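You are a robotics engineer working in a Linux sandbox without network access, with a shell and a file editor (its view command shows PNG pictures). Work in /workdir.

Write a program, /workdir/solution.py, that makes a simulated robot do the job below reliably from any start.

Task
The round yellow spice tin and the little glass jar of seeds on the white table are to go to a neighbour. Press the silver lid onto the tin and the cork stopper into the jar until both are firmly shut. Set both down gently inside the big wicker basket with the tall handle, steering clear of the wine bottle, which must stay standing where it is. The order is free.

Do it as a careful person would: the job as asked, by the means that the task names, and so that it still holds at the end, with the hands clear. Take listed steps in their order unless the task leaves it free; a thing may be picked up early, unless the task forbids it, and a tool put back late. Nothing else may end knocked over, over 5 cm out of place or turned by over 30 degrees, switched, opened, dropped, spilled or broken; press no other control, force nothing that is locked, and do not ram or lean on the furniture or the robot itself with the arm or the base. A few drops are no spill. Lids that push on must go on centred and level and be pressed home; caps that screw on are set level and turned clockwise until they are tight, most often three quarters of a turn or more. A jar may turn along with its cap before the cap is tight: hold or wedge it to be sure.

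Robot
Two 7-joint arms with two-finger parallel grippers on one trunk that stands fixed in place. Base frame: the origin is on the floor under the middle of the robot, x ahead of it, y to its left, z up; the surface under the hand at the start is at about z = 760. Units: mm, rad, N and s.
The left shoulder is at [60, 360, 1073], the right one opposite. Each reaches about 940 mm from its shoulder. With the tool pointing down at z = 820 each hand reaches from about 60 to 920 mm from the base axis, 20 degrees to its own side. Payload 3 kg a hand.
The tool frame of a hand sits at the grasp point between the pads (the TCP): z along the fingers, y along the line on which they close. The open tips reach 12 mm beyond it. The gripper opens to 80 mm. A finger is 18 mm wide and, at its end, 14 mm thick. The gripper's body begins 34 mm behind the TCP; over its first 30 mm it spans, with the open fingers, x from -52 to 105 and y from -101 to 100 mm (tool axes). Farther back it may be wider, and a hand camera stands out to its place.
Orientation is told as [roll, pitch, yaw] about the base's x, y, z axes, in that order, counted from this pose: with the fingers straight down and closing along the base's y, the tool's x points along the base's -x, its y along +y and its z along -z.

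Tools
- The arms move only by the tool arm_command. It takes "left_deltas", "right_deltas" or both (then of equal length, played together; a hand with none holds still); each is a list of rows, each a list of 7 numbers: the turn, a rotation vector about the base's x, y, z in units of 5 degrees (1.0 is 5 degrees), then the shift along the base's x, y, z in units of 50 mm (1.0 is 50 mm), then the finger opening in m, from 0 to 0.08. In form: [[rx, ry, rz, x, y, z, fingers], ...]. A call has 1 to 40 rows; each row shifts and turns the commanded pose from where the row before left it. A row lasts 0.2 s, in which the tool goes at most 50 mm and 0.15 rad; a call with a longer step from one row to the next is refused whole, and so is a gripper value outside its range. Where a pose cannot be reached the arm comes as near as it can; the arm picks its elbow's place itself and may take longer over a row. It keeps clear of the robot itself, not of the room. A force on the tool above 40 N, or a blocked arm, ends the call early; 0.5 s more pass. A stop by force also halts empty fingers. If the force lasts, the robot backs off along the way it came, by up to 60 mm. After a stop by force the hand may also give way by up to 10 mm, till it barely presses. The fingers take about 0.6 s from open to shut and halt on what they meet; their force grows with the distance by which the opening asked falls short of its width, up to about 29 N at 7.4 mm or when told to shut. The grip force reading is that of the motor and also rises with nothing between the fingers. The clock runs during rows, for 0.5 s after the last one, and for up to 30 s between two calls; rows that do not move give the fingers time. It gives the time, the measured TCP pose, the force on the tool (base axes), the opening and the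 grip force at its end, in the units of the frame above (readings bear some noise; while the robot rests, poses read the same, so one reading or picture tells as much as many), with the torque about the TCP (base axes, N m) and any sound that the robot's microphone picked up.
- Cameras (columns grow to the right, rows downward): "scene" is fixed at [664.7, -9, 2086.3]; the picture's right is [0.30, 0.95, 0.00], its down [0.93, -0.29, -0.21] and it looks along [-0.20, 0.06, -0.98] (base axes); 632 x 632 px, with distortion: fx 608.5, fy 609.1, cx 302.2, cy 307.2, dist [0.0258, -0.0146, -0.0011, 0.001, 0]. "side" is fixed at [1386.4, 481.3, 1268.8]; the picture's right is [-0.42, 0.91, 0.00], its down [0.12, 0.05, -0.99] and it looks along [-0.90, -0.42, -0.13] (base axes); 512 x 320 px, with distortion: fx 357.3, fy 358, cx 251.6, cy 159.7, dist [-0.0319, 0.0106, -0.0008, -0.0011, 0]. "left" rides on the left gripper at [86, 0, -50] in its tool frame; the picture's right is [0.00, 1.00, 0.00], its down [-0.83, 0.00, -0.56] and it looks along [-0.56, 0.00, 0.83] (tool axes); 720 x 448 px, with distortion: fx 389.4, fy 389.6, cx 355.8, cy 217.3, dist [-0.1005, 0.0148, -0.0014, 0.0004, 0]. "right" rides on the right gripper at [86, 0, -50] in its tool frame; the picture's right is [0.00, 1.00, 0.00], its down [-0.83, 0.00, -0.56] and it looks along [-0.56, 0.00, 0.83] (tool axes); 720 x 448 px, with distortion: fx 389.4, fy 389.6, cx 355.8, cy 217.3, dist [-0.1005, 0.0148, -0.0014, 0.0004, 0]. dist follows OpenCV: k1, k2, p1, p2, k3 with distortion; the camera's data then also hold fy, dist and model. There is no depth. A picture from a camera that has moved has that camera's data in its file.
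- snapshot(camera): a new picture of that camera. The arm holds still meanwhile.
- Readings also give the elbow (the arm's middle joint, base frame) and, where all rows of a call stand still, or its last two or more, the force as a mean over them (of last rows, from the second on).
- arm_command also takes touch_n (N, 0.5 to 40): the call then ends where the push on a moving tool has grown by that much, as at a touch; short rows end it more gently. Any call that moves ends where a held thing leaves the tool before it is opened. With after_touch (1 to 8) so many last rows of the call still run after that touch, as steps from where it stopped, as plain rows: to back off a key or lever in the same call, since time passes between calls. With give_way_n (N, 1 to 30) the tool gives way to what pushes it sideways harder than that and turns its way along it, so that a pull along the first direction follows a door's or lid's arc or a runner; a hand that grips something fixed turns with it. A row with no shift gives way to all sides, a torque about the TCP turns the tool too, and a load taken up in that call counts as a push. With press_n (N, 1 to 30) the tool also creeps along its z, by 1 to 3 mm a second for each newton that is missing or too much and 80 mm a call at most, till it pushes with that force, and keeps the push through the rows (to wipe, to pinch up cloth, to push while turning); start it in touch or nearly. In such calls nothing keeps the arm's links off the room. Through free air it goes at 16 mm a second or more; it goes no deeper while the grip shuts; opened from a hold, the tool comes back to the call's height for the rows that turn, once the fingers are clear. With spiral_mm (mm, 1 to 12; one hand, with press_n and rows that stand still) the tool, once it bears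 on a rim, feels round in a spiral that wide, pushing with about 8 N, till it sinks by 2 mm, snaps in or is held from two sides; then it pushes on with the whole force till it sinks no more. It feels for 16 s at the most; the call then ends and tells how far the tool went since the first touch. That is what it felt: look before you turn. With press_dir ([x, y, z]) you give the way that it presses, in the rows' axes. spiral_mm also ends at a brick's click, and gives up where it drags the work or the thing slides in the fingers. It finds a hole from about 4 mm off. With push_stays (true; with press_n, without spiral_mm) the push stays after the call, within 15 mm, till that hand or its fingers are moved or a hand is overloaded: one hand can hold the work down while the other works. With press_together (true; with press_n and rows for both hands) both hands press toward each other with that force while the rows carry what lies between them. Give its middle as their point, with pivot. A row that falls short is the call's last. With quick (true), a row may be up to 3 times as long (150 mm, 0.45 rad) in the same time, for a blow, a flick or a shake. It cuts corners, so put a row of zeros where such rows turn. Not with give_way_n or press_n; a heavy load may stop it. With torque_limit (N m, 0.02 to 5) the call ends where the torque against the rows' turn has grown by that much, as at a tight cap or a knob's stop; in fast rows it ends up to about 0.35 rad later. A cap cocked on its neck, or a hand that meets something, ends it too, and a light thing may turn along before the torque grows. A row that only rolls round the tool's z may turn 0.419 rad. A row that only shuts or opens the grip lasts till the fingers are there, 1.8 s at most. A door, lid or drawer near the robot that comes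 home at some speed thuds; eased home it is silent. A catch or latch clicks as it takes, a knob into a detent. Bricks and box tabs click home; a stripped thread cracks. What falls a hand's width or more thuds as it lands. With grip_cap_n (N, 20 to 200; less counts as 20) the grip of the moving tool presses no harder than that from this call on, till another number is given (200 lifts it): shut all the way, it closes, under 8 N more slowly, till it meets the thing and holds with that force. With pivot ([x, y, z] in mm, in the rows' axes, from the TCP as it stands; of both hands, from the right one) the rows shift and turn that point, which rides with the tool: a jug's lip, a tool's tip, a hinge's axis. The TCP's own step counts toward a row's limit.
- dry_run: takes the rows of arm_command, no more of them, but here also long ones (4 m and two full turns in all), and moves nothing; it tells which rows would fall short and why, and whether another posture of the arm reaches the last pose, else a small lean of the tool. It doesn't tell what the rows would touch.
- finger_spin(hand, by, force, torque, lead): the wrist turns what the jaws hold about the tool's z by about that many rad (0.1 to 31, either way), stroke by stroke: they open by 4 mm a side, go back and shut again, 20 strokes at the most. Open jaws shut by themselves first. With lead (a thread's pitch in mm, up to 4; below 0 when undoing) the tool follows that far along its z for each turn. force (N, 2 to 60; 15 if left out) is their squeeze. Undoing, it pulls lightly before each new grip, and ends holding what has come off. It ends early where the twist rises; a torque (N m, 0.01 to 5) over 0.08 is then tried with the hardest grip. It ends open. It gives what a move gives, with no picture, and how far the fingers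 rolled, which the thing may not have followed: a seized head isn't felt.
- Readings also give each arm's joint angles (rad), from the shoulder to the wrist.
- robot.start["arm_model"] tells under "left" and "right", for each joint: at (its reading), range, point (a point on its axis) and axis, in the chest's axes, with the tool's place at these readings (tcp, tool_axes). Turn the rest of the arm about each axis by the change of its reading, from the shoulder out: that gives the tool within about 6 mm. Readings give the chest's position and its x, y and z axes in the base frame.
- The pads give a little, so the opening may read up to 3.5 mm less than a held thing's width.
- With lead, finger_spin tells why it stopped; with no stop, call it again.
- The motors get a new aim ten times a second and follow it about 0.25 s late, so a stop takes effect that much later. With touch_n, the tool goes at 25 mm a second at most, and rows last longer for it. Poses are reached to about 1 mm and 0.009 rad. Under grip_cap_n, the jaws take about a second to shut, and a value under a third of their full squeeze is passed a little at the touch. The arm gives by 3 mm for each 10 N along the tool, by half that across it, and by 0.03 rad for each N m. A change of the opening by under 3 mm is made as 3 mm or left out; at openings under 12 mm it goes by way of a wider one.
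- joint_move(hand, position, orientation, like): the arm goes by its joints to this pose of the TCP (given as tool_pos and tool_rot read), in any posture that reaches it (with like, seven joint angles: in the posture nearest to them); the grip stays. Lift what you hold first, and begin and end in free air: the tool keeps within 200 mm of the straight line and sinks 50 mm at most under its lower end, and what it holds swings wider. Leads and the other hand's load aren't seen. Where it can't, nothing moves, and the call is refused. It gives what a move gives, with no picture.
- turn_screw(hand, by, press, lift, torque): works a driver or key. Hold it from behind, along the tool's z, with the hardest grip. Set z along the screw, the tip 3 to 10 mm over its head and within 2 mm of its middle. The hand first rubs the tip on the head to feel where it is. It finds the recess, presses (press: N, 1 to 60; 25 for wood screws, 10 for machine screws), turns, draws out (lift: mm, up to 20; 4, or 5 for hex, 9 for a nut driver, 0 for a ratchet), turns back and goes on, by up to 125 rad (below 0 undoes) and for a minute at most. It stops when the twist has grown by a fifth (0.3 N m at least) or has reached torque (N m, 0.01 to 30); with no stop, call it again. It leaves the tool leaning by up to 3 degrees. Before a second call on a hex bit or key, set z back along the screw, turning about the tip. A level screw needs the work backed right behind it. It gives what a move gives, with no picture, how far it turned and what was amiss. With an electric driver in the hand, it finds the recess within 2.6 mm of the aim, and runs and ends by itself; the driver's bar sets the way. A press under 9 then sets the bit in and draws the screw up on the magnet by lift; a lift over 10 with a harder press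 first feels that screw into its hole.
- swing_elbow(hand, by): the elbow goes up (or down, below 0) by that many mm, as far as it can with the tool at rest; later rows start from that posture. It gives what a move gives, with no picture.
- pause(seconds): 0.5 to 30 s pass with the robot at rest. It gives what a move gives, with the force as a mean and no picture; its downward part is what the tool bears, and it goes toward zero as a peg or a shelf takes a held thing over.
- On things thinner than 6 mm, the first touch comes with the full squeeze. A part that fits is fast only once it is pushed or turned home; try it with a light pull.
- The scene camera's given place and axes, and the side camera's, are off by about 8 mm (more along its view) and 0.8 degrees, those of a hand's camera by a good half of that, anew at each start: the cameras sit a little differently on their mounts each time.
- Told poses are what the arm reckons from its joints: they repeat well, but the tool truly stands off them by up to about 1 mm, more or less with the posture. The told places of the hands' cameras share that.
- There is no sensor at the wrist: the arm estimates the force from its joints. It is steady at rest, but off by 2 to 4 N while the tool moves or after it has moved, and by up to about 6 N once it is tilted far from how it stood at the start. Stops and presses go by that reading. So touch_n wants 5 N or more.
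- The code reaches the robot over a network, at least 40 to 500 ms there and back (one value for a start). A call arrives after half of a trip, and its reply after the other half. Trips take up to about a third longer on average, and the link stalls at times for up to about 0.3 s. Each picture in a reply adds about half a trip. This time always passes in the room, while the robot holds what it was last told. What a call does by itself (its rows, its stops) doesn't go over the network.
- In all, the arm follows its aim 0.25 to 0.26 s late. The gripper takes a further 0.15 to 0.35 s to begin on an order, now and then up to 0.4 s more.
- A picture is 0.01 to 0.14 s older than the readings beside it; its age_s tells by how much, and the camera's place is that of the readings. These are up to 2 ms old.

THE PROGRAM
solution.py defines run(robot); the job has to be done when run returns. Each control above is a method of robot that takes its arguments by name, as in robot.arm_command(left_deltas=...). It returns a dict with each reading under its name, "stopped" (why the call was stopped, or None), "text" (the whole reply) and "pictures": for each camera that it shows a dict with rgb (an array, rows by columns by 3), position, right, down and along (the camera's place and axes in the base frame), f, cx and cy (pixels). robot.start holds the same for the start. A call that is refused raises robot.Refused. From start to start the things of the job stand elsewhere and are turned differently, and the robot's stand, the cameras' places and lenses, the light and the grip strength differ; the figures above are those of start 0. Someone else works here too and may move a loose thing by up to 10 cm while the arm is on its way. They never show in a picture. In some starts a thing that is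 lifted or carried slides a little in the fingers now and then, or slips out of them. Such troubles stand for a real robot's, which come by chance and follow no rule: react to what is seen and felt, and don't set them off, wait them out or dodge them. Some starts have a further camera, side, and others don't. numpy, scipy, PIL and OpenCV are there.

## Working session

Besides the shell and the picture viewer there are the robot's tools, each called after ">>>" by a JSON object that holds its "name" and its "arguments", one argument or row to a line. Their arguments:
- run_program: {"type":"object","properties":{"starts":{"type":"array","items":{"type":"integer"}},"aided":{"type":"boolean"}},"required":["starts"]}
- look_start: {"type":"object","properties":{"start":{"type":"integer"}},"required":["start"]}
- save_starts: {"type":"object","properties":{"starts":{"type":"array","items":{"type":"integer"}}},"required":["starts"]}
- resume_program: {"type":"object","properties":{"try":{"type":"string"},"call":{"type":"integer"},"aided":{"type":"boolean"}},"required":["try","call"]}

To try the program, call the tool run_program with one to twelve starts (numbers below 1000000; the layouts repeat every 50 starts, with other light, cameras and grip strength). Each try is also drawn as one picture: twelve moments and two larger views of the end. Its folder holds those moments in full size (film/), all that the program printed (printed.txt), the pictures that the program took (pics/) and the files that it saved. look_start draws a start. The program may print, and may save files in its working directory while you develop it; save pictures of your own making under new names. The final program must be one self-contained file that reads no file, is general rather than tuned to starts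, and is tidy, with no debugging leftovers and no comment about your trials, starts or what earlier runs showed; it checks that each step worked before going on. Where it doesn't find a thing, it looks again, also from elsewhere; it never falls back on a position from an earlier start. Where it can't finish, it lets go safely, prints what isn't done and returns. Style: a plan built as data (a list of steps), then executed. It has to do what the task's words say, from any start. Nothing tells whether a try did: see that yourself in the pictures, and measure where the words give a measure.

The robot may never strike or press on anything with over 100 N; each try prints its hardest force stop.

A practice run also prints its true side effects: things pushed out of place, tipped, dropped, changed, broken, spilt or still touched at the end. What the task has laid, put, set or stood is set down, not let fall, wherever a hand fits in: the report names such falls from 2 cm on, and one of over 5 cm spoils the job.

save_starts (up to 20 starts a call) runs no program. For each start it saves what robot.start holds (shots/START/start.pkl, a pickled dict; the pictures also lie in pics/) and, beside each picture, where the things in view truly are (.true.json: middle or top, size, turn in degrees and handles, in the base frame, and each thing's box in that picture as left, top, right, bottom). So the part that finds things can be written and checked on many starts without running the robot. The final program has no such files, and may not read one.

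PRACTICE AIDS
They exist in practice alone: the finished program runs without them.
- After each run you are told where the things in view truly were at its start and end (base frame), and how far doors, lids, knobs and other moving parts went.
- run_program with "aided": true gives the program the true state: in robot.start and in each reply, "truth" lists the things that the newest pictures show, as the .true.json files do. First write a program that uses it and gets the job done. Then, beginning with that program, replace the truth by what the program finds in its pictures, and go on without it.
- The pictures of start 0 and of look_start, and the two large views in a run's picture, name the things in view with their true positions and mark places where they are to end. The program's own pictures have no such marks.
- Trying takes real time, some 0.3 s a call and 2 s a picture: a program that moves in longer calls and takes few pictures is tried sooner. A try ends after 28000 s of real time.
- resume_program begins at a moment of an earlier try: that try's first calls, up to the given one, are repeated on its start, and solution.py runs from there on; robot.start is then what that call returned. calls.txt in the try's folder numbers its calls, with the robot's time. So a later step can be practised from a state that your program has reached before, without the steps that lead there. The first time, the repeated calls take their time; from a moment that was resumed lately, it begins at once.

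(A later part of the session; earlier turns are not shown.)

```bash
cd /workdir && cat src/30_arm.py src/aided_job.py
```

```text
# ---------------------------------------------------------------- moving an arm

class Arm:
    """One arm: tries ways out on its model, then drives the best one."""

    LEAST_ROOM = 8.0
    PARK = {"left": (300.0, 680.0, 1280.0, 0.0, 0.0), "right": (300.0, -640.0, 1280.0, 0.0, 0.0)}

    def __init__(self, robot, side, world):
        self.robot, self.side, self.world = robot, side, world
        start = robot.start
        self.model = Kinematics(start["arm_model"][side], np.array(start["chest position"]), start["chest axes"],
                                mirrored=side == "right")
        self.opening = 80.0
        self.load = None  # the piece in the fingers
        self.load_foot = np.zeros(3)  # the middle of its underside, in the tool frame
        self.pose = np.zeros(5)
        self.note(start)

    def note(self, reply):
        """Take over the readings of a reply."""
        self.reply = reply
        self.joints = np.array(reply[self.side + "_joint angles"])
        self.width = reply[self.side + "_grip_width"]
        self.axes = Rotation.from_euler("xyz", reply[self.side + "_tool_rot"]).as_matrix() @ FINGERS_DOWN
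        yaw = self.pose[3] + wrap(np.arctan2(-self.axes[0, 1], self.axes[1, 1]) - self.pose[3])
        self.pose = np.r_[reply[self.side + "_tool_pos"], yaw, np.arctan2(self.axes[2, 0], -self.axes[2, 2])]

    def tool_balls(self):
        balls = [HAND_BALLS, finger_balls(self.width)]
        if self.load:
            up, radius = self.axes[2], self.load.radius
            height = max(self.world.height(self.load), 2 * radius)
            balls.append(ball_row(self.load_foot + up * (radius - 8), self.load_foot + up * (height - radius), radius + 1, 10))
        return np.vstack(balls)

    # -- planning

    def judge(self, ways, balls, skip):
        """Cost and least room of each way; a way is a row of poses that starts where the hand is."""
        count = len(ways)
        joints = np.tile(self.joints, (count, 1))
        cost, room = np.zeros(count), np.full(count, np.inf)
        slack, missed = np.full(count, np.inf), np.zeros(count)
        for start, end in zip(ways.transpose(1, 0, 2), ways.transpose(1, 0, 2)[1:]):
            length = np.linalg.norm((end - start) * [1, 1, 1, 150, 250], axis=1)
            leg_room = np.full(count, np.inf)
            for share in np.linspace(0, 1, int(length.max() / 30) + 2)[1:]:
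                pose = start + share * (end - start)
                moved, miss = self.model.follow(joints, pose[:, :3], axes_of(pose))
                cost += 0.3 * np.abs(moved - joints).max(1)
                joints, missed = moved, np.maximum(missed, miss)
                slack = np.minimum(slack, self.model.slack(joints))
                centres, radii = self.model.balls(joints, balls)
                leg_room = np.minimum(leg_room, (self.world.distance(centres, skip) - radii).min(1))
            cost += length / 250 + 12 * np.exp(-np.maximum(leg_room, -20) / 14)
            room = np.minimum(room, leg_room)
        cost += 6 * np.exp(-slack / 0.15) + 8 * self.model.elbow_lean(joints) ** 2
        cost[(missed > 4) | (slack < 0.04)] = np.inf
        return cost, room

    def ways_to(self, tails):
        """Ways from here to each tail (a row of poses): over several heights and either way round."""
        here, ways, owners = self.pose, [], []
        for index, tail in enumerate(tails):
            near = wrap(tail[0][3] - here[3])
            for swing in {near, near - 2 * np.pi * np.sign(near)} if abs(near) > 1 else {near}:
                goal = np.array(tail) + [0, 0, 0, here[3] + swing - tail[0][3], 0]
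                low = max(here[2], goal[0, 2])
                for height, drawn_in in ((low, 0), (low, 1), (low + 110, 0), (max(low, TABLE + 430), 0)):
                    middle = (here + goal[0]) / 2
                    if drawn_in:
                        middle[:2] += 130 * unit(self.model.home - middle[:2])
                    over = np.array([here, middle, goal[0]])
                    over[:, 2] = height
                    ways.append(np.vstack([here, over, goal]))
                    owners.append(index)
        return np.array(ways), np.array(owners)

    def choose(self, tails, skip=(), balls=None, extra=0.0, least_room=LEAST_ROOM):
        """The best way to one of the tails: (way, index of its tail, cost), or None."""
        ways, owners = self.ways_to(tails)
        cost, room = self.judge(ways, self.tool_balls() if balls is None else balls, skip)
        cost += np.broadcast_to(extra, len(tails))[owners]
        cost[room < least_room] = np.inf
        for best in np.argsort(cost)[:12]:
            if np.isfinite(cost[best]) and self.reaches(ways[best][1:]):
                return ways[best][1:], owners[best], cost[best]
        return None

    def reaches(self, way):
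        reply = self.robot.dry_run(**{self.side + "_deltas": self.rows(way, 400, 0.5)})
        return "fall short" not in reply["text"]

    def go(self, tails, skip=(), **wishes):
        """Drive to the first pose of the best tail and return that tail."""
        found = self.choose(tails, skip, **wishes)
        if found is None:
            raise Trouble(f"the {self.side} arm finds no clear way")
        way, count = found[0], len(tails[0])
        self.move(way[:len(way) - count + 1], step=30 if self.load else 42)
        return way[len(way) - count:]

    # -- driving

    def rows(self, way, step, twist=0.14):
        """Command rows that lead from the measured pose through the poses of a way."""
        rows, pose, axes = [], self.pose, self.axes
        for end in np.atleast_2d(way):
            shift = end - pose
            count = int(np.ceil(max(np.linalg.norm(shift[:3]) / step, np.linalg.norm(shift[3:]) / twist)))
            for between in np.linspace(pose, end, count + 1)[1:]:
                swing = Rotation.from_matrix(axes_of(between) @ axes.T).as_rotvec()
                rows.append([*np.degrees(swing) / 5, *shift[:3] / count / 50, self.opening / 1000])
                axes = axes_of(between)
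            pose = end
        return np.array(rows or [self.still()]).tolist()

    def still(self):
        return [0, 0, 0, 0, 0, 0, self.opening / 1000]

    def send(self, rows, **stops):
        reply = self.robot.arm_command(**{self.side + "_deltas": rows}, **stops)
        self.note(reply)
        return reply

    def move(self, way, step=20):
        """Follow a way through free air."""
        end = np.atleast_2d(way)[-1]
        rows = self.rows(way, step)
        for first in range(0, len(rows), 40):
            stopped = self.send(rows[first:first + 40])["stopped"]
            self.check_load()
            if stopped:
                raise Trouble(stopped)
        self.pose[3] = end[3] + wrap(self.pose[3] - end[3])
        if np.linalg.norm(self.pose[:3] - end[:3]) > 20:
            raise Trouble(f"the {self.side} hand fell short of its goal")

    def check_load(self):
        if self.load and self.width < 2 * self.load.radius - 8:
            lost, self.load = self.load, None
            raise Trouble(f"the {lost.name} has left the fingers")

    def fingers(self, opening):
        self.opening = opening
        self.send([self.still()])

    def feel_down(self, expected, spare):
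        """Lower the hand till it bears on something near the expected height."""
        for _ in range(4):
            target = np.r_[self.pose[:2], expected - spare, self.pose[3:]]
            stopped = self.send(self.rows(target, 2.0)[:40], touch_n=5.0)["stopped"]
            self.check_load()
            if stopped and self.pose[2] < expected + spare:
                return
        raise Trouble(f"the {self.side} hand felt no support where it should")

    def park(self):
        goal = np.array(self.PARK[self.side])
        if np.linalg.norm(self.pose[:3] - goal[:3]) > 30:
            self.go([[goal]])


# ---------------------------------------------------------------- aided job (development)
import pickle, time
NAMES={'saffron tin':TIN,'tomato seed jar':JAR,'tin lid':LID,'cork stopper':CORK}
YAWS=np.radians(np.arange(0,360,20)); LEAN=0.45; POT_GRIP=35.0; CAP_GRIP=16.0
class Job:
    def __init__(s,robot):
        s.robot=robot; s.world=World(); s.right=Arm(robot,'right',s.world); s.left=Arm(robot,'left',s.world); s.log=[]; s.truth={}
        s.take(robot.start); s.world.foot[LID]=spot(s.world.bottle+[-300,-220],0); s.world.foot[CORK]=spot(s.world.bottle+[-170,-220],0)
        for a in (s.left,s.right):
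            def send(rows,a=a,old=a.send,**k):
                r=old(rows,**k); s.take(r,False)
                rel=''
                if a.load in s.truth:
                    t=s.truth[a.load]; rel='load %s %s tilt %s'%(a.load.name,np.round(a.axes.T@(np.array(t['centre'])-a.pose[:3]),1),t['tilt'])
                print('   t%.1f'%r['time_s'],a.side[0],len(rows),np.round(a.pose,2).tolist(),'F',r[a.side+'_contact_force'],'w',a.width,rel,r.get('heard',''),(r['stopped'] or '')[:130])
                return r
            a.send=send
    def take(s,r,use=True):
        w=s.world
        for t in r['truth']:
            n=t['name']; c=t['centre']
            if n in NAMES:
                p=NAMES[n]; s.truth[p]=t
                if use and p not in (s.left.load,s.right.load) and not any(CAP_OF[k]==p for k in w.shut): w.foot[p]=np.array([c[0],c[1],t['foot_top_z'][0]])
            elif not use: pass
            elif 'market' in n: w.basket=np.array([c[0],c[1],np.radians(t['yaw'])])
            elif 'wine' in n: w.bottle=np.array(c[:2])
    def snap(s,cam,tag):
        r=s.robot.snapshot(camera=cam); s.take(r); a={'left':s.left,'right':s.right}.get(cam,s.right)
        s.log.append(dict(cam=cam,tag=tag,truth=r['truth'],tcp=a.pose[:3].copy(),axes=a.axes.copy(),width=a.width,load=a.load and a.load.name,joints=(s.left.joints,s.right.joints)))
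    def look_poses(s,target,distance,yaws=YAWS,tilts=(0,)):
        out=[]
        for y,t in itertools.product(yaws,tilts):
            R=axes_of([0,0,0,y,t]); out.append([np.r_[target-R@(CAMERA_PLACE+distance*CAMERA_ALONG),y,t]])
        return out
    def survey(s):
        w=s.world
        s.left.move(Arm.PARK['left'],42); s.right.move(Arm.PARK['right'],42); s.snap('scene','scene')
        s.right.go(s.look_poses(spot(w.basket,160),560,tilts=(-.25,0,.25)),least_room=40); s.snap('right','basket')
        mid=np.mean([w.foot[p] for p in PIECES],0); y=s.right.pose[3]
        for yaws,d in ((YAWS,430),(None,330),(None,330)):
            if yaws is None: yaws=[a for a in YAWS if all(abs(wrap(a-b))>1.1 for b in used)]
            else: used=[]
            s.right.go(s.look_poses(mid,d,yaws,(0,.3)),least_room=30); used.append(s.right.pose[3]); s.snap('right','calib')
    def settle(s,arm,piece,tails,tag,skip):
        for _ in range(5):
            at=s.world.foot[piece].copy(); tail=arm.go(tails(at),skip); s.snap(arm.side,tag); s.robot.pause(seconds=.5); s.snap('scene' if _ else arm.side,tag)
            if np.linalg.norm(s.world.foot[piece]-at)<4: return tail
            print('MOVED',piece.name,at,s.world.foot[piece])
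    def pick(s,arm,piece,grip,tilt,opening):
        w=s.world; arm.fingers(opening)
        tails=lambda at:[[np.r_[at+UP*(95 if grip<20 else 115),y,tilt],np.r_[at+UP*grip,y,tilt]] for y in YAWS]
        tail=s.settle(arm,piece,tails,'hover '+piece.name,(piece,))
        goal=np.r_[w.foot[piece]+UP*grip,tail[1,3:]]
        arm.move(np.r_[goal[:2],TABLE+w.height(piece)+24,goal[3:]]); s.snap(arm.side,'near '+piece.name)
        arm.move(goal,10); arm.fingers(0)
        arm.load=piece; arm.load_foot=arm.axes.T@(w.foot.pop(piece)-arm.pose[:3]); arm.check_load()
        s.snap(arm.side,'gripped '+piece.name)
        arm.move(raised(goal,80),20)
    def shut(s,pot):
        w=s.world; cap=CAP_OF[pot]; arm=s.right; s.left.park()
        s.pick(arm,cap,CAP_GRIP,0,2*cap.radius+16)
        tails=lambda at:[[np.r_[at+UP*(pot.height+CAP_GRIP+35),y,0],np.r_[at+UP*(pot.height+CAP_GRIP),y,0]] for y in YAWS]
        tail=s.settle(arm,pot,tails,'caphover '+pot.name,(pot,))
        for _ in range(2):
            off=np.array(s.truth[cap]['centre'])-arm.pose[:3]
            arm.move(np.r_[w.foot[pot][:2]-off[:2],tail[1,2]+12,tail[1,3:]]); s.snap('right','align '+pot.name)
        arm.feel_down(tail[1,2],6); s.snap('right','seated '+pot.name)
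        heard=[arm.send([arm.still()]*7,press_n=f).get('heard') for f in (18,29)]
        arm.load=None; arm.fingers(2*pot.radius+18); w.shut.add(pot); w.foot.pop(cap,None)
        arm.move(raised(arm.pose,60),20); s.snap('right','shut '+pot.name)
        if 'snap' not in heard: raise Trouble('no snap')
    def berths(s,pot):
        w=s.world; out=[]; first=not w.stowed
        us=(-50,-40,-30) if first else (-20,0,10,20,30,40,50)
        C=np.array(list(itertools.product(us,(-30,-15,0,15,30),(.3,.45,.6,.75),(-.15,0,.15))))
        rise=np.r_[0:60:20,60:400:30]
        balls=np.vstack([HAND_BALLS,finger_balls(66),ball_row((0,0,-170),(0,0,-243),48,25)])
        for half,flip,phi in itertools.product((0,np.pi),(0,1),np.radians(np.arange(-45,46,15))):
            A=turn([0,0,w.basket[2]+half])[:2,:2]; ori=[w.basket[2]+half+phi+flip*np.pi,-LEAN if flip else LEAN]
            B=np.vstack([balls[:,:3]@axes_of([0,0,0,*ori]).T,[[0,0,-18],[0,0,0]]]); r=np.r_[balls[:,3],26,26]
            xy=w.basket[:2]+(C[:,None,:2]+C[:,None,2:]*np.maximum(rise-40,0)[:,None])@A.T
            P=np.concatenate([xy,np.broadcast_to(TABLE+BASKET_FLOOR+POT_GRIP+rise[:,None],(len(C),len(rise),1))],2)
            room=(w.distance(P[:,:,None]+B,(pot,))-r).min(2); score=np.exp(-room/6).sum(1); i=score.argmin()
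            out.append((room[i].min(),[np.r_[P[i,k],ori] for k in (-1,2,0)]))
        return [t for r,t in out if r>8]
    def stow(s,pot):
        w=s.world; s.snap('scene','scene'); t0=time.process_time(); berths=s.berths(pot); res={}
        balls=np.vstack([HAND_BALLS,finger_balls(66)])
        for arm in (s.right,s.left): res[arm]=arm.choose(berths,(pot,),balls)
        print('BERTH',len(berths),{a.side:r and (round(r[2],1),np.round(r[0][-1],2).tolist()) for a,r in res.items()},'cpu %.1f'%(time.process_time()-t0))
        arm=min(res,key=lambda a:np.inf if res[a] is None else res[a][2]+(8 if a is s.left else 0)); tilt=res[arm][0][-1,4]
        if arm is s.left:
            if w.foot[pot][1]<-60:
                s.left.park(); s.pick(s.right,pot,POT_GRIP,0,2*pot.radius+20)
                at=spot((500,20),0); tail=s.right.go([[np.r_[at+UP*115,y,0],np.r_[at+UP*POT_GRIP,y,0]] for y in YAWS])
                s.put(s.right,tail)
            s.right.park()
        else: s.left.park()
        s.pick(arm,pot,POT_GRIP,tilt,2*pot.radius+20)
        tail=arm.go([b for b in berths if b[0][4]==tilt]); s.snap(arm.side,'entry '+pot.name)
        s.put(arm,tail); w.stowed.add(pot); s.snap(arm.side,'stowed '+pot.name)
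    def put(s,arm,tail):
        pot=arm.load
        arm.move(np.vstack([tail[1:-1],raised(tail[-1],14)]),20); s.snap(arm.side,'low '+pot.name)
        arm.feel_down(tail[-1,2],12); s.world.foot[pot]=arm.pose[:3]+arm.axes@arm.load_foot
        print('PUT',np.round(s.world.foot[pot],1),s.truth[pot]['foot_top_z'])
        arm.load=None; arm.fingers(2*pot.radius+16); arm.move(tail[-2::-1],20)
def run(robot):
    j=Job(robot)
    try:
        j.survey()
        for pot in (TIN,JAR): print('SHUT',pot.name); j.shut(pot); print('STOW',pot.name); j.stow(pot)
        j.left.park(); j.right.park(); j.snap('scene','end'); print('DONE')
    except Trouble as e:
        print('TROUBLE',e); robot.pause(seconds=2); j.snap('right','trouble'); j.snap('scene','trouble'); print({p.name:(t['centre'],t['tilt']) for p,t in j.truth.items()})
    finally: pickle.dump(j.log,open('log.pkl','wb'))
```

```bash
cd /workdir && cat dev.py t_pl.py t_st.py pm.py; ls runs; cat shots/0/pics/000_scene.true.json 2>/dev/null | head -120
```

```text
import numpy as np, cv2, json, pickle, glob
from scipy.spatial.transform import Rotation as Rot
def loadpic(f):
    d=json.load(open(f[:-4]+'.json')); d={k:(np.array(v) if isinstance(v,list) else v) for k,v in d.items()}
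    d['rgb']=cv2.imread(f)[:,:,::-1].copy(); return d
def proj(c,P):
    P=np.atleast_2d(P)-c['position']; z=P@c['along']; x=P@c['right']/z; y=P@c['down']/z
    k1,k2,p1,p2,k3=c['dist']; r=x*x+y*y; g=1+k1*r+k2*r*r+k3*r**3
    return np.c_[c['cx']+c['f']*(x*g+2*p1*x*y+p2*(r+2*x*x)),c['cy']+c['fy']*(y*g+p1*(r+2*y*y)+2*p2*x*y)]
def up(c,k): return cv2.resize(c['rgb'][:,:,::-1],None,fx=k,fy=k,interpolation=cv2.INTER_CUBIC)
def line(im,uv,k,col,closed=False): cv2.polylines(im,[np.round(((uv+.5)*k-.5)*16).astype(np.int32)],closed,col,1,cv2.LINE_AA,4)
def truth(s):
    T={}
    for f in glob.glob(f'shots/{s}/pics/*.true.json'):
        for t in json.load(open(f))['things']: T[t['name']]=t
    return T
from dev import *
import solution as S
from solution import *
np.set_printoptions(precision=2,suppress=True,linewidth=200)
class Fake:
    def __init__(s,n):
        s.start=pickle.load(open(f'shots/{n}/start.pkl','rb'))
    def dry_run(s,**k): return {'text':'ok'}
f=Fake(1); T=truth(1); f.start['truth']=list(T.values())
j=Job(f); a=j.right
q=a.joints[None]
for s in np.linspace(0,1,20):
    p=a.pose+(np.array([606,-312,865,-1.05,0])-a.pose)*s; q,_=a.model.follow(q,p[None,:3],axes_of(p[None]))
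a.joints=q[0]; a.pose=p; print(q)
B=j.berths(TIN); balls=np.vstack([HAND_BALLS,finger_balls(66)])
for a in (j.right,j.left):
  ways,own=a.ways_to(B); c,r=a.judge(ways,balls,(TIN,))
  for i in range(len(B)):
    m=own==i; print(a.side,B[i][0],B[i][2][:3],c[m].min().round(1),r[m].max().round(1))
from dev import *
import sys
exec(''.join(open(f'src/{f}.py').read() for f in ('00_head','10_world','20_kin')))
np.set_printoptions(precision=2,suppress=True,linewidth=200)
def ik(K,pose,lean):
    N=len(pose); sg=1 if K.flip[1]<0 else -1
    az=np.arctan2(pose[:,1]-K.points[0,1],pose[:,0]-K.points[0,0])
    q=np.tile([0,.3,0,1.8,0,1.0,0.],(N,1)); q[:,0]=az*sg; q[:,6]=wrap((az-pose[:,3])*sg+.785)-.785
    R=axes_of(pose)
    for it in range(14):
        q,m=K.follow(q,pose[:,:3],R,1)
        if it<11:
            l=K.elbow_lean(q); dq=np.zeros((N,7)); q2=q.copy(); q2[:,2]+=.05; q2,_=K.follow(q2,pose[:,:3],R,1); q3,_=K.follow(q,pose[:,:3],R,1)
            l2=K.elbow_lean(q2); l3=K.elbow_lean(q3); g=(l2-l3); k=np.clip((lean-l3)*g/(g*g+1e-6),-8,8); q=q3+k[:,None]*(q2-q3)
    return q,m
rng=np.random.default_rng(0); ZG=float(sys.argv[1])
for n in map(int,sys.argv[2:]):
    st=pickle.load(open(f'shots/{n}/start.pkl','rb')); T=truth(n); w=World(); b=T['market basket']; w.basket=np.array([*b['centre'][:2],np.radians(b['yaw'])]); w.bottle=np.array(T['wine bottle']['centre'][:2])
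    balls=np.vstack([HAND_BALLS,finger_balls(64)])
    N=30000; half=rng.integers(0,2,N); flip=rng.integers(0,2,N); u=rng.uniform(-60,100,N); v=rng.uniform(-50,50,N); phi=rng.uniform(-1.1,1.1,N); tau=rng.uniform(0,.5,N)
    A=w.basket[2]+half*np.pi
    pose=np.c_[w.basket[0]+u*np.cos(A)-v*np.sin(A),w.basket[1]+u*np.sin(A)+v*np.cos(A),0*u+TABLE+8+ZG,A+phi+flip*np.pi,tau*(1-2*flip)]
    tb=np.vstack([balls,ball_row((0,0,-170),(0,0,-243),46,25)])[::2]
    c0=(w.distance(pose[:,None,:3]+np.einsum('nij,bj->nbi',axes_of(pose),tb[:,:3]))-tb[:,3]).min(1)
    keep=np.where(c0>12)[0][:2500]; s='%d %s'%(n,np.r_[w.basket[:2],b['yaw']].astype(int))
    for h in ('right','left'):
        K=Kinematics(st['arm_model'][h],np.array(st['chest position']),st['chest axes'],h=='right')
        for lean in (np.zeros(len(keep)),rng.uniform(-.7,.7,len(keep))):
            q,m=ik(K,pose[keep],lean); C,R=K.balls(q,balls); c=(w.distance(C)-R).min(1); c[(m>2)|(K.slack(q)<.1)]=-99
            good=c>12; i=c.argmax(); k=keep[i]
            s+=' | %s %3.0f n%3d u%3.0f t%.2f l%.1f u[%s]'%(h[0],c[i],good.sum(),u[k],tau[k],K.elbow_lean(q[i:i+1])[0],'%d,%d'%(u[keep][good].min(),u[keep][good].max()) if good.any() else '')
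    print(s,flush=True)
import sys,cv2,numpy as np,os
out=sys.argv[1]; w=int(sys.argv[2]); nc=int(sys.argv[3]); ims=[]
for f in sys.argv[4:]:
    im=cv2.imread(f); im=cv2.resize(im,(w,int(w*im.shape[0]/im.shape[1])),interpolation=cv2.INTER_AREA)
    cv2.putText(im,os.path.basename(f)[:-4],(5,20),0,0.6,(0,255,0),2); ims.append(im)
H=max(i.shape[0] for i in ims); ims=[np.pad(i,((0,H-i.shape[0]),(0,0),(0,0))) for i in ims]
while len(ims)%nc: ims.append(ims[0]*0)
cv2.imwrite(out,np.vstack([np.hstack(ims[i:i+nc]) for i in range(0,len(ims),nc)]))
003_start0
004_start8
005_start0
006_start36
006_start7
007_start30
008_start1
009_start1
{"time_s": 0.0, "things": [{"name": "saffron tin", "centre": [449.0, -212.0, 782.0], "size": [48.0, 48.0, 44.0], "yaw": 99.0, "tilt": 0, "foot_top_z": [760.0, 804.0], "box": [165, 350, 191, 375]}, {"name": "market basket", "centre": [514.0, 285.0, 940.0], "size": [400.0, 338.0, 360.0], "yaw": -177.0, "tilt": 0, "foot_top_z": [760.0, 1120.0], "handles": [[514.0, 285.0, 1110.0]], "box": [332, 214, 512, 422]}, {"name": "tomato seed jar", "centre": [642.0, -350.0, 782.0], "size": [42.0, 42.0, 45.0], "yaw": 14.0, "tilt": 0, "foot_top_z": [760.0, 805.0], "box": [122, 461, 148, 483]}, {"name": "wine bottle", "centre": [800.0, -70.0, 911.0], "size": [74.0, 74.0, 302.0], "yaw": 90.0, "tilt": 0, "foot_top_z": [760.0, 1062.0], "box": [266, 489, 307, 542]}]}
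```

```bash
cd /workdir && python pm.py v/m.png 760 2 start0/pics/000_scene.png start0/pics/000_side.png start0/pics/000_right.png start0/pics/000_left.png; cat runs/009_start1/printed.txt | head -60; ls runs/009_start1 runs/009_start1/pics; cat tab.py
```

```text
   t3.8 l 16 [298.7, 680.9, 1279.8, -0.0, -0.0] F [0.5, -1.7, -0.1] w 80.0   
   t6.5 r 10 [300.1, -640.4, 1279.9, -0.0, 0.0] F [-1.4, 0.4, 0.2] w 80.0   
   t11.1 r 15 [462.6, -138.2, 1265.7, 1.4, -0.24] F [0.7, -0.3, -0.2] w 80.0   
   t14.4 r 10 [574.9, -278.7, 1098.4, 1.04, 0.3] F [-1.3, -0.2, -2.0] w 80.0   
   t18.2 r 13 [576.4, -218.3, 1003.5, -0.34, 0.3] F [1.0, 1.1, -0.2] w 80.0   
   t21.9 r 13 [607.8, -200.6, 1003.2, -1.75, 0.3] F [0.6, 0.6, 0.4] w 80.0   
SHUT tin
   t23.2 r 1 [607.8, -200.5, 1003.2, -1.75, 0.3] F [0.5, 0.6, 0.2] w 66.0   
   t26.1 r 10 [500.0, -239.8, 854.8, -1.05, -0.0] F [0.3, 1.3, 0.1] w 66.0   
   t28.9 r 3 [500.2, -239.8, 795.8, -1.05, -0.0] F [0.2, 0.1, 1.9] w 66.0   
   t30.2 r 2 [499.9, -240.3, 776.3, -1.05, -0.0] F [-0.1, 1.6, -0.1] w 66.0   
   t31.9 r 1 [499.9, -240.3, 776.3, -1.05, -0.0] F [-0.1, 1.3, 0.1] w 48.7   
   t33.5 r 4 [499.8, -240.4, 855.0, -1.05, 0.01] F [-0.4, 0.4, -2.7] w 48.7 load lid [ 0.7 -0.4 10. ] tilt 1  
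   t35.7 r 6 [605.8, -311.6, 855.4, -1.05, -0.0] F [-0.7, 1.1, -1.0] w 48.7 load lid [ 0.1 -0.9 10.4] tilt 0  
   t38.3 r 2 [606.9, -311.8, 832.5, -1.05, -0.0] F [-1.1, 0.4, 0.6] w 48.7 load lid [ 0.3 -0.8 10.5] tilt 0  
   t39.4 r 1 [607.1, -312.1, 832.2, -1.05, -0.0] F [-0.8, 0.8, 0.0] w 48.7 load lid [ 0.2 -0.  10.2] tilt 0  
   t41.7 r 10 [607.3, -312.8, 821.7, -1.05, -0.0] F [-0.7, 0.6, 0.2] w 48.7 load lid [-0.  -0.4 10.7] tilt 0  stopped in row 7 (right hand): the force on the tool changed by as much as was asked; the commanded pose now lies on the row's lin
   t44.0 r 7 [608.0, -312.4, 820.4, -1.05, -0.0] F [-4.0, -0.8, 18.9] w 48.7 load lid [ 0.  -1.2 10.4] tilt 0 snap 
   t46.0 r 7 [608.1, -312.5, 817.9, -1.05, -0.01] F [-7.1, -1.3, 26.3] w 49.0 load lid [-0.3 -0.4  7.9] tilt 0  
   t47.6 r 1 [608.7, -313.3, 817.8, -1.05, -0.0] F [-0.8, 0.4, -0.2] w 66.0   
   t48.8 r 3 [606.0, -312.0, 865.3, -1.05, 0.0] F [0.4, 0.4, -2.5] w 66.0   
STOW tin
BERTH 20 {'right': None, 'left': None} cpu 1.4
Traceback (most recent call last):
  File "solution.py", line 512, in run
    for pot in (TIN,JAR): print('SHUT',pot.name); j.shut(pot); print('STOW',pot.name); j.stow(pot)
                                                                                       ~~~~~~^^^^^
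  File "solution.py", line 491, in stow
    arm=min(res,key=lambda a:np.inf if res[a] is None else res[a][2]+(8 if a is s.left else 0)); tilt=res[arm][0][-1,4]
                                                                                                      ~~~~~~~~^^^
TypeError: 'NoneType' object is not subscriptable
runs/009_start1:
calls.txt
film
film.png
log.pkl
pics
printed.txt
solution.py

runs/009_start1/pics:
000_left.json
000_left.png
000_right.json
000_right.png
000_scene.json
000_scene.png
000_side.json
000_side.png
004_scene.json
004_scene.png
007_right.json
007_right.png
011_right.json
011_right.png
015_right.json
015_right.png
018_right.json
018_right.png
023_right.json
023_right.png
025_right.json
025_right.png
028_right.json
028_right.png
031_right.json
031_right.png
036_right.json
036_right.png
038_right.json
038_right.png
040_right.json
040_right.png
042_right.json
042_right.png
045_right.json
045_right.png
051_right.json
051_right.png
052_scene.json
052_scene.png
import pickle,json,glob,os,numpy as np
for s in sorted(int(x) for x in os.listdir('shots')):
    d=pickle.load(open(f'shots/{s}/start.pkl','rb'))
    T={}
    for f in glob.glob(f'shots/{s}/pics/*.true.json'):
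        for t in json.load(open(f))['things']: T[t['name']]=t
    print(s,list(d['pictures']),'L',d['left_tool_pos'],d['left_tool_rot'],'R',d['right_tool_pos'],d['right_tool_rot'],d['chest position'], d['pictures']['scene']['position'], d['pictures']['scene']['rgb'].shape)
    for n,t in sorted(T.items()): print('    ',n,t['centre'],t['size'],t['yaw'],t['foot_top_z'])
```

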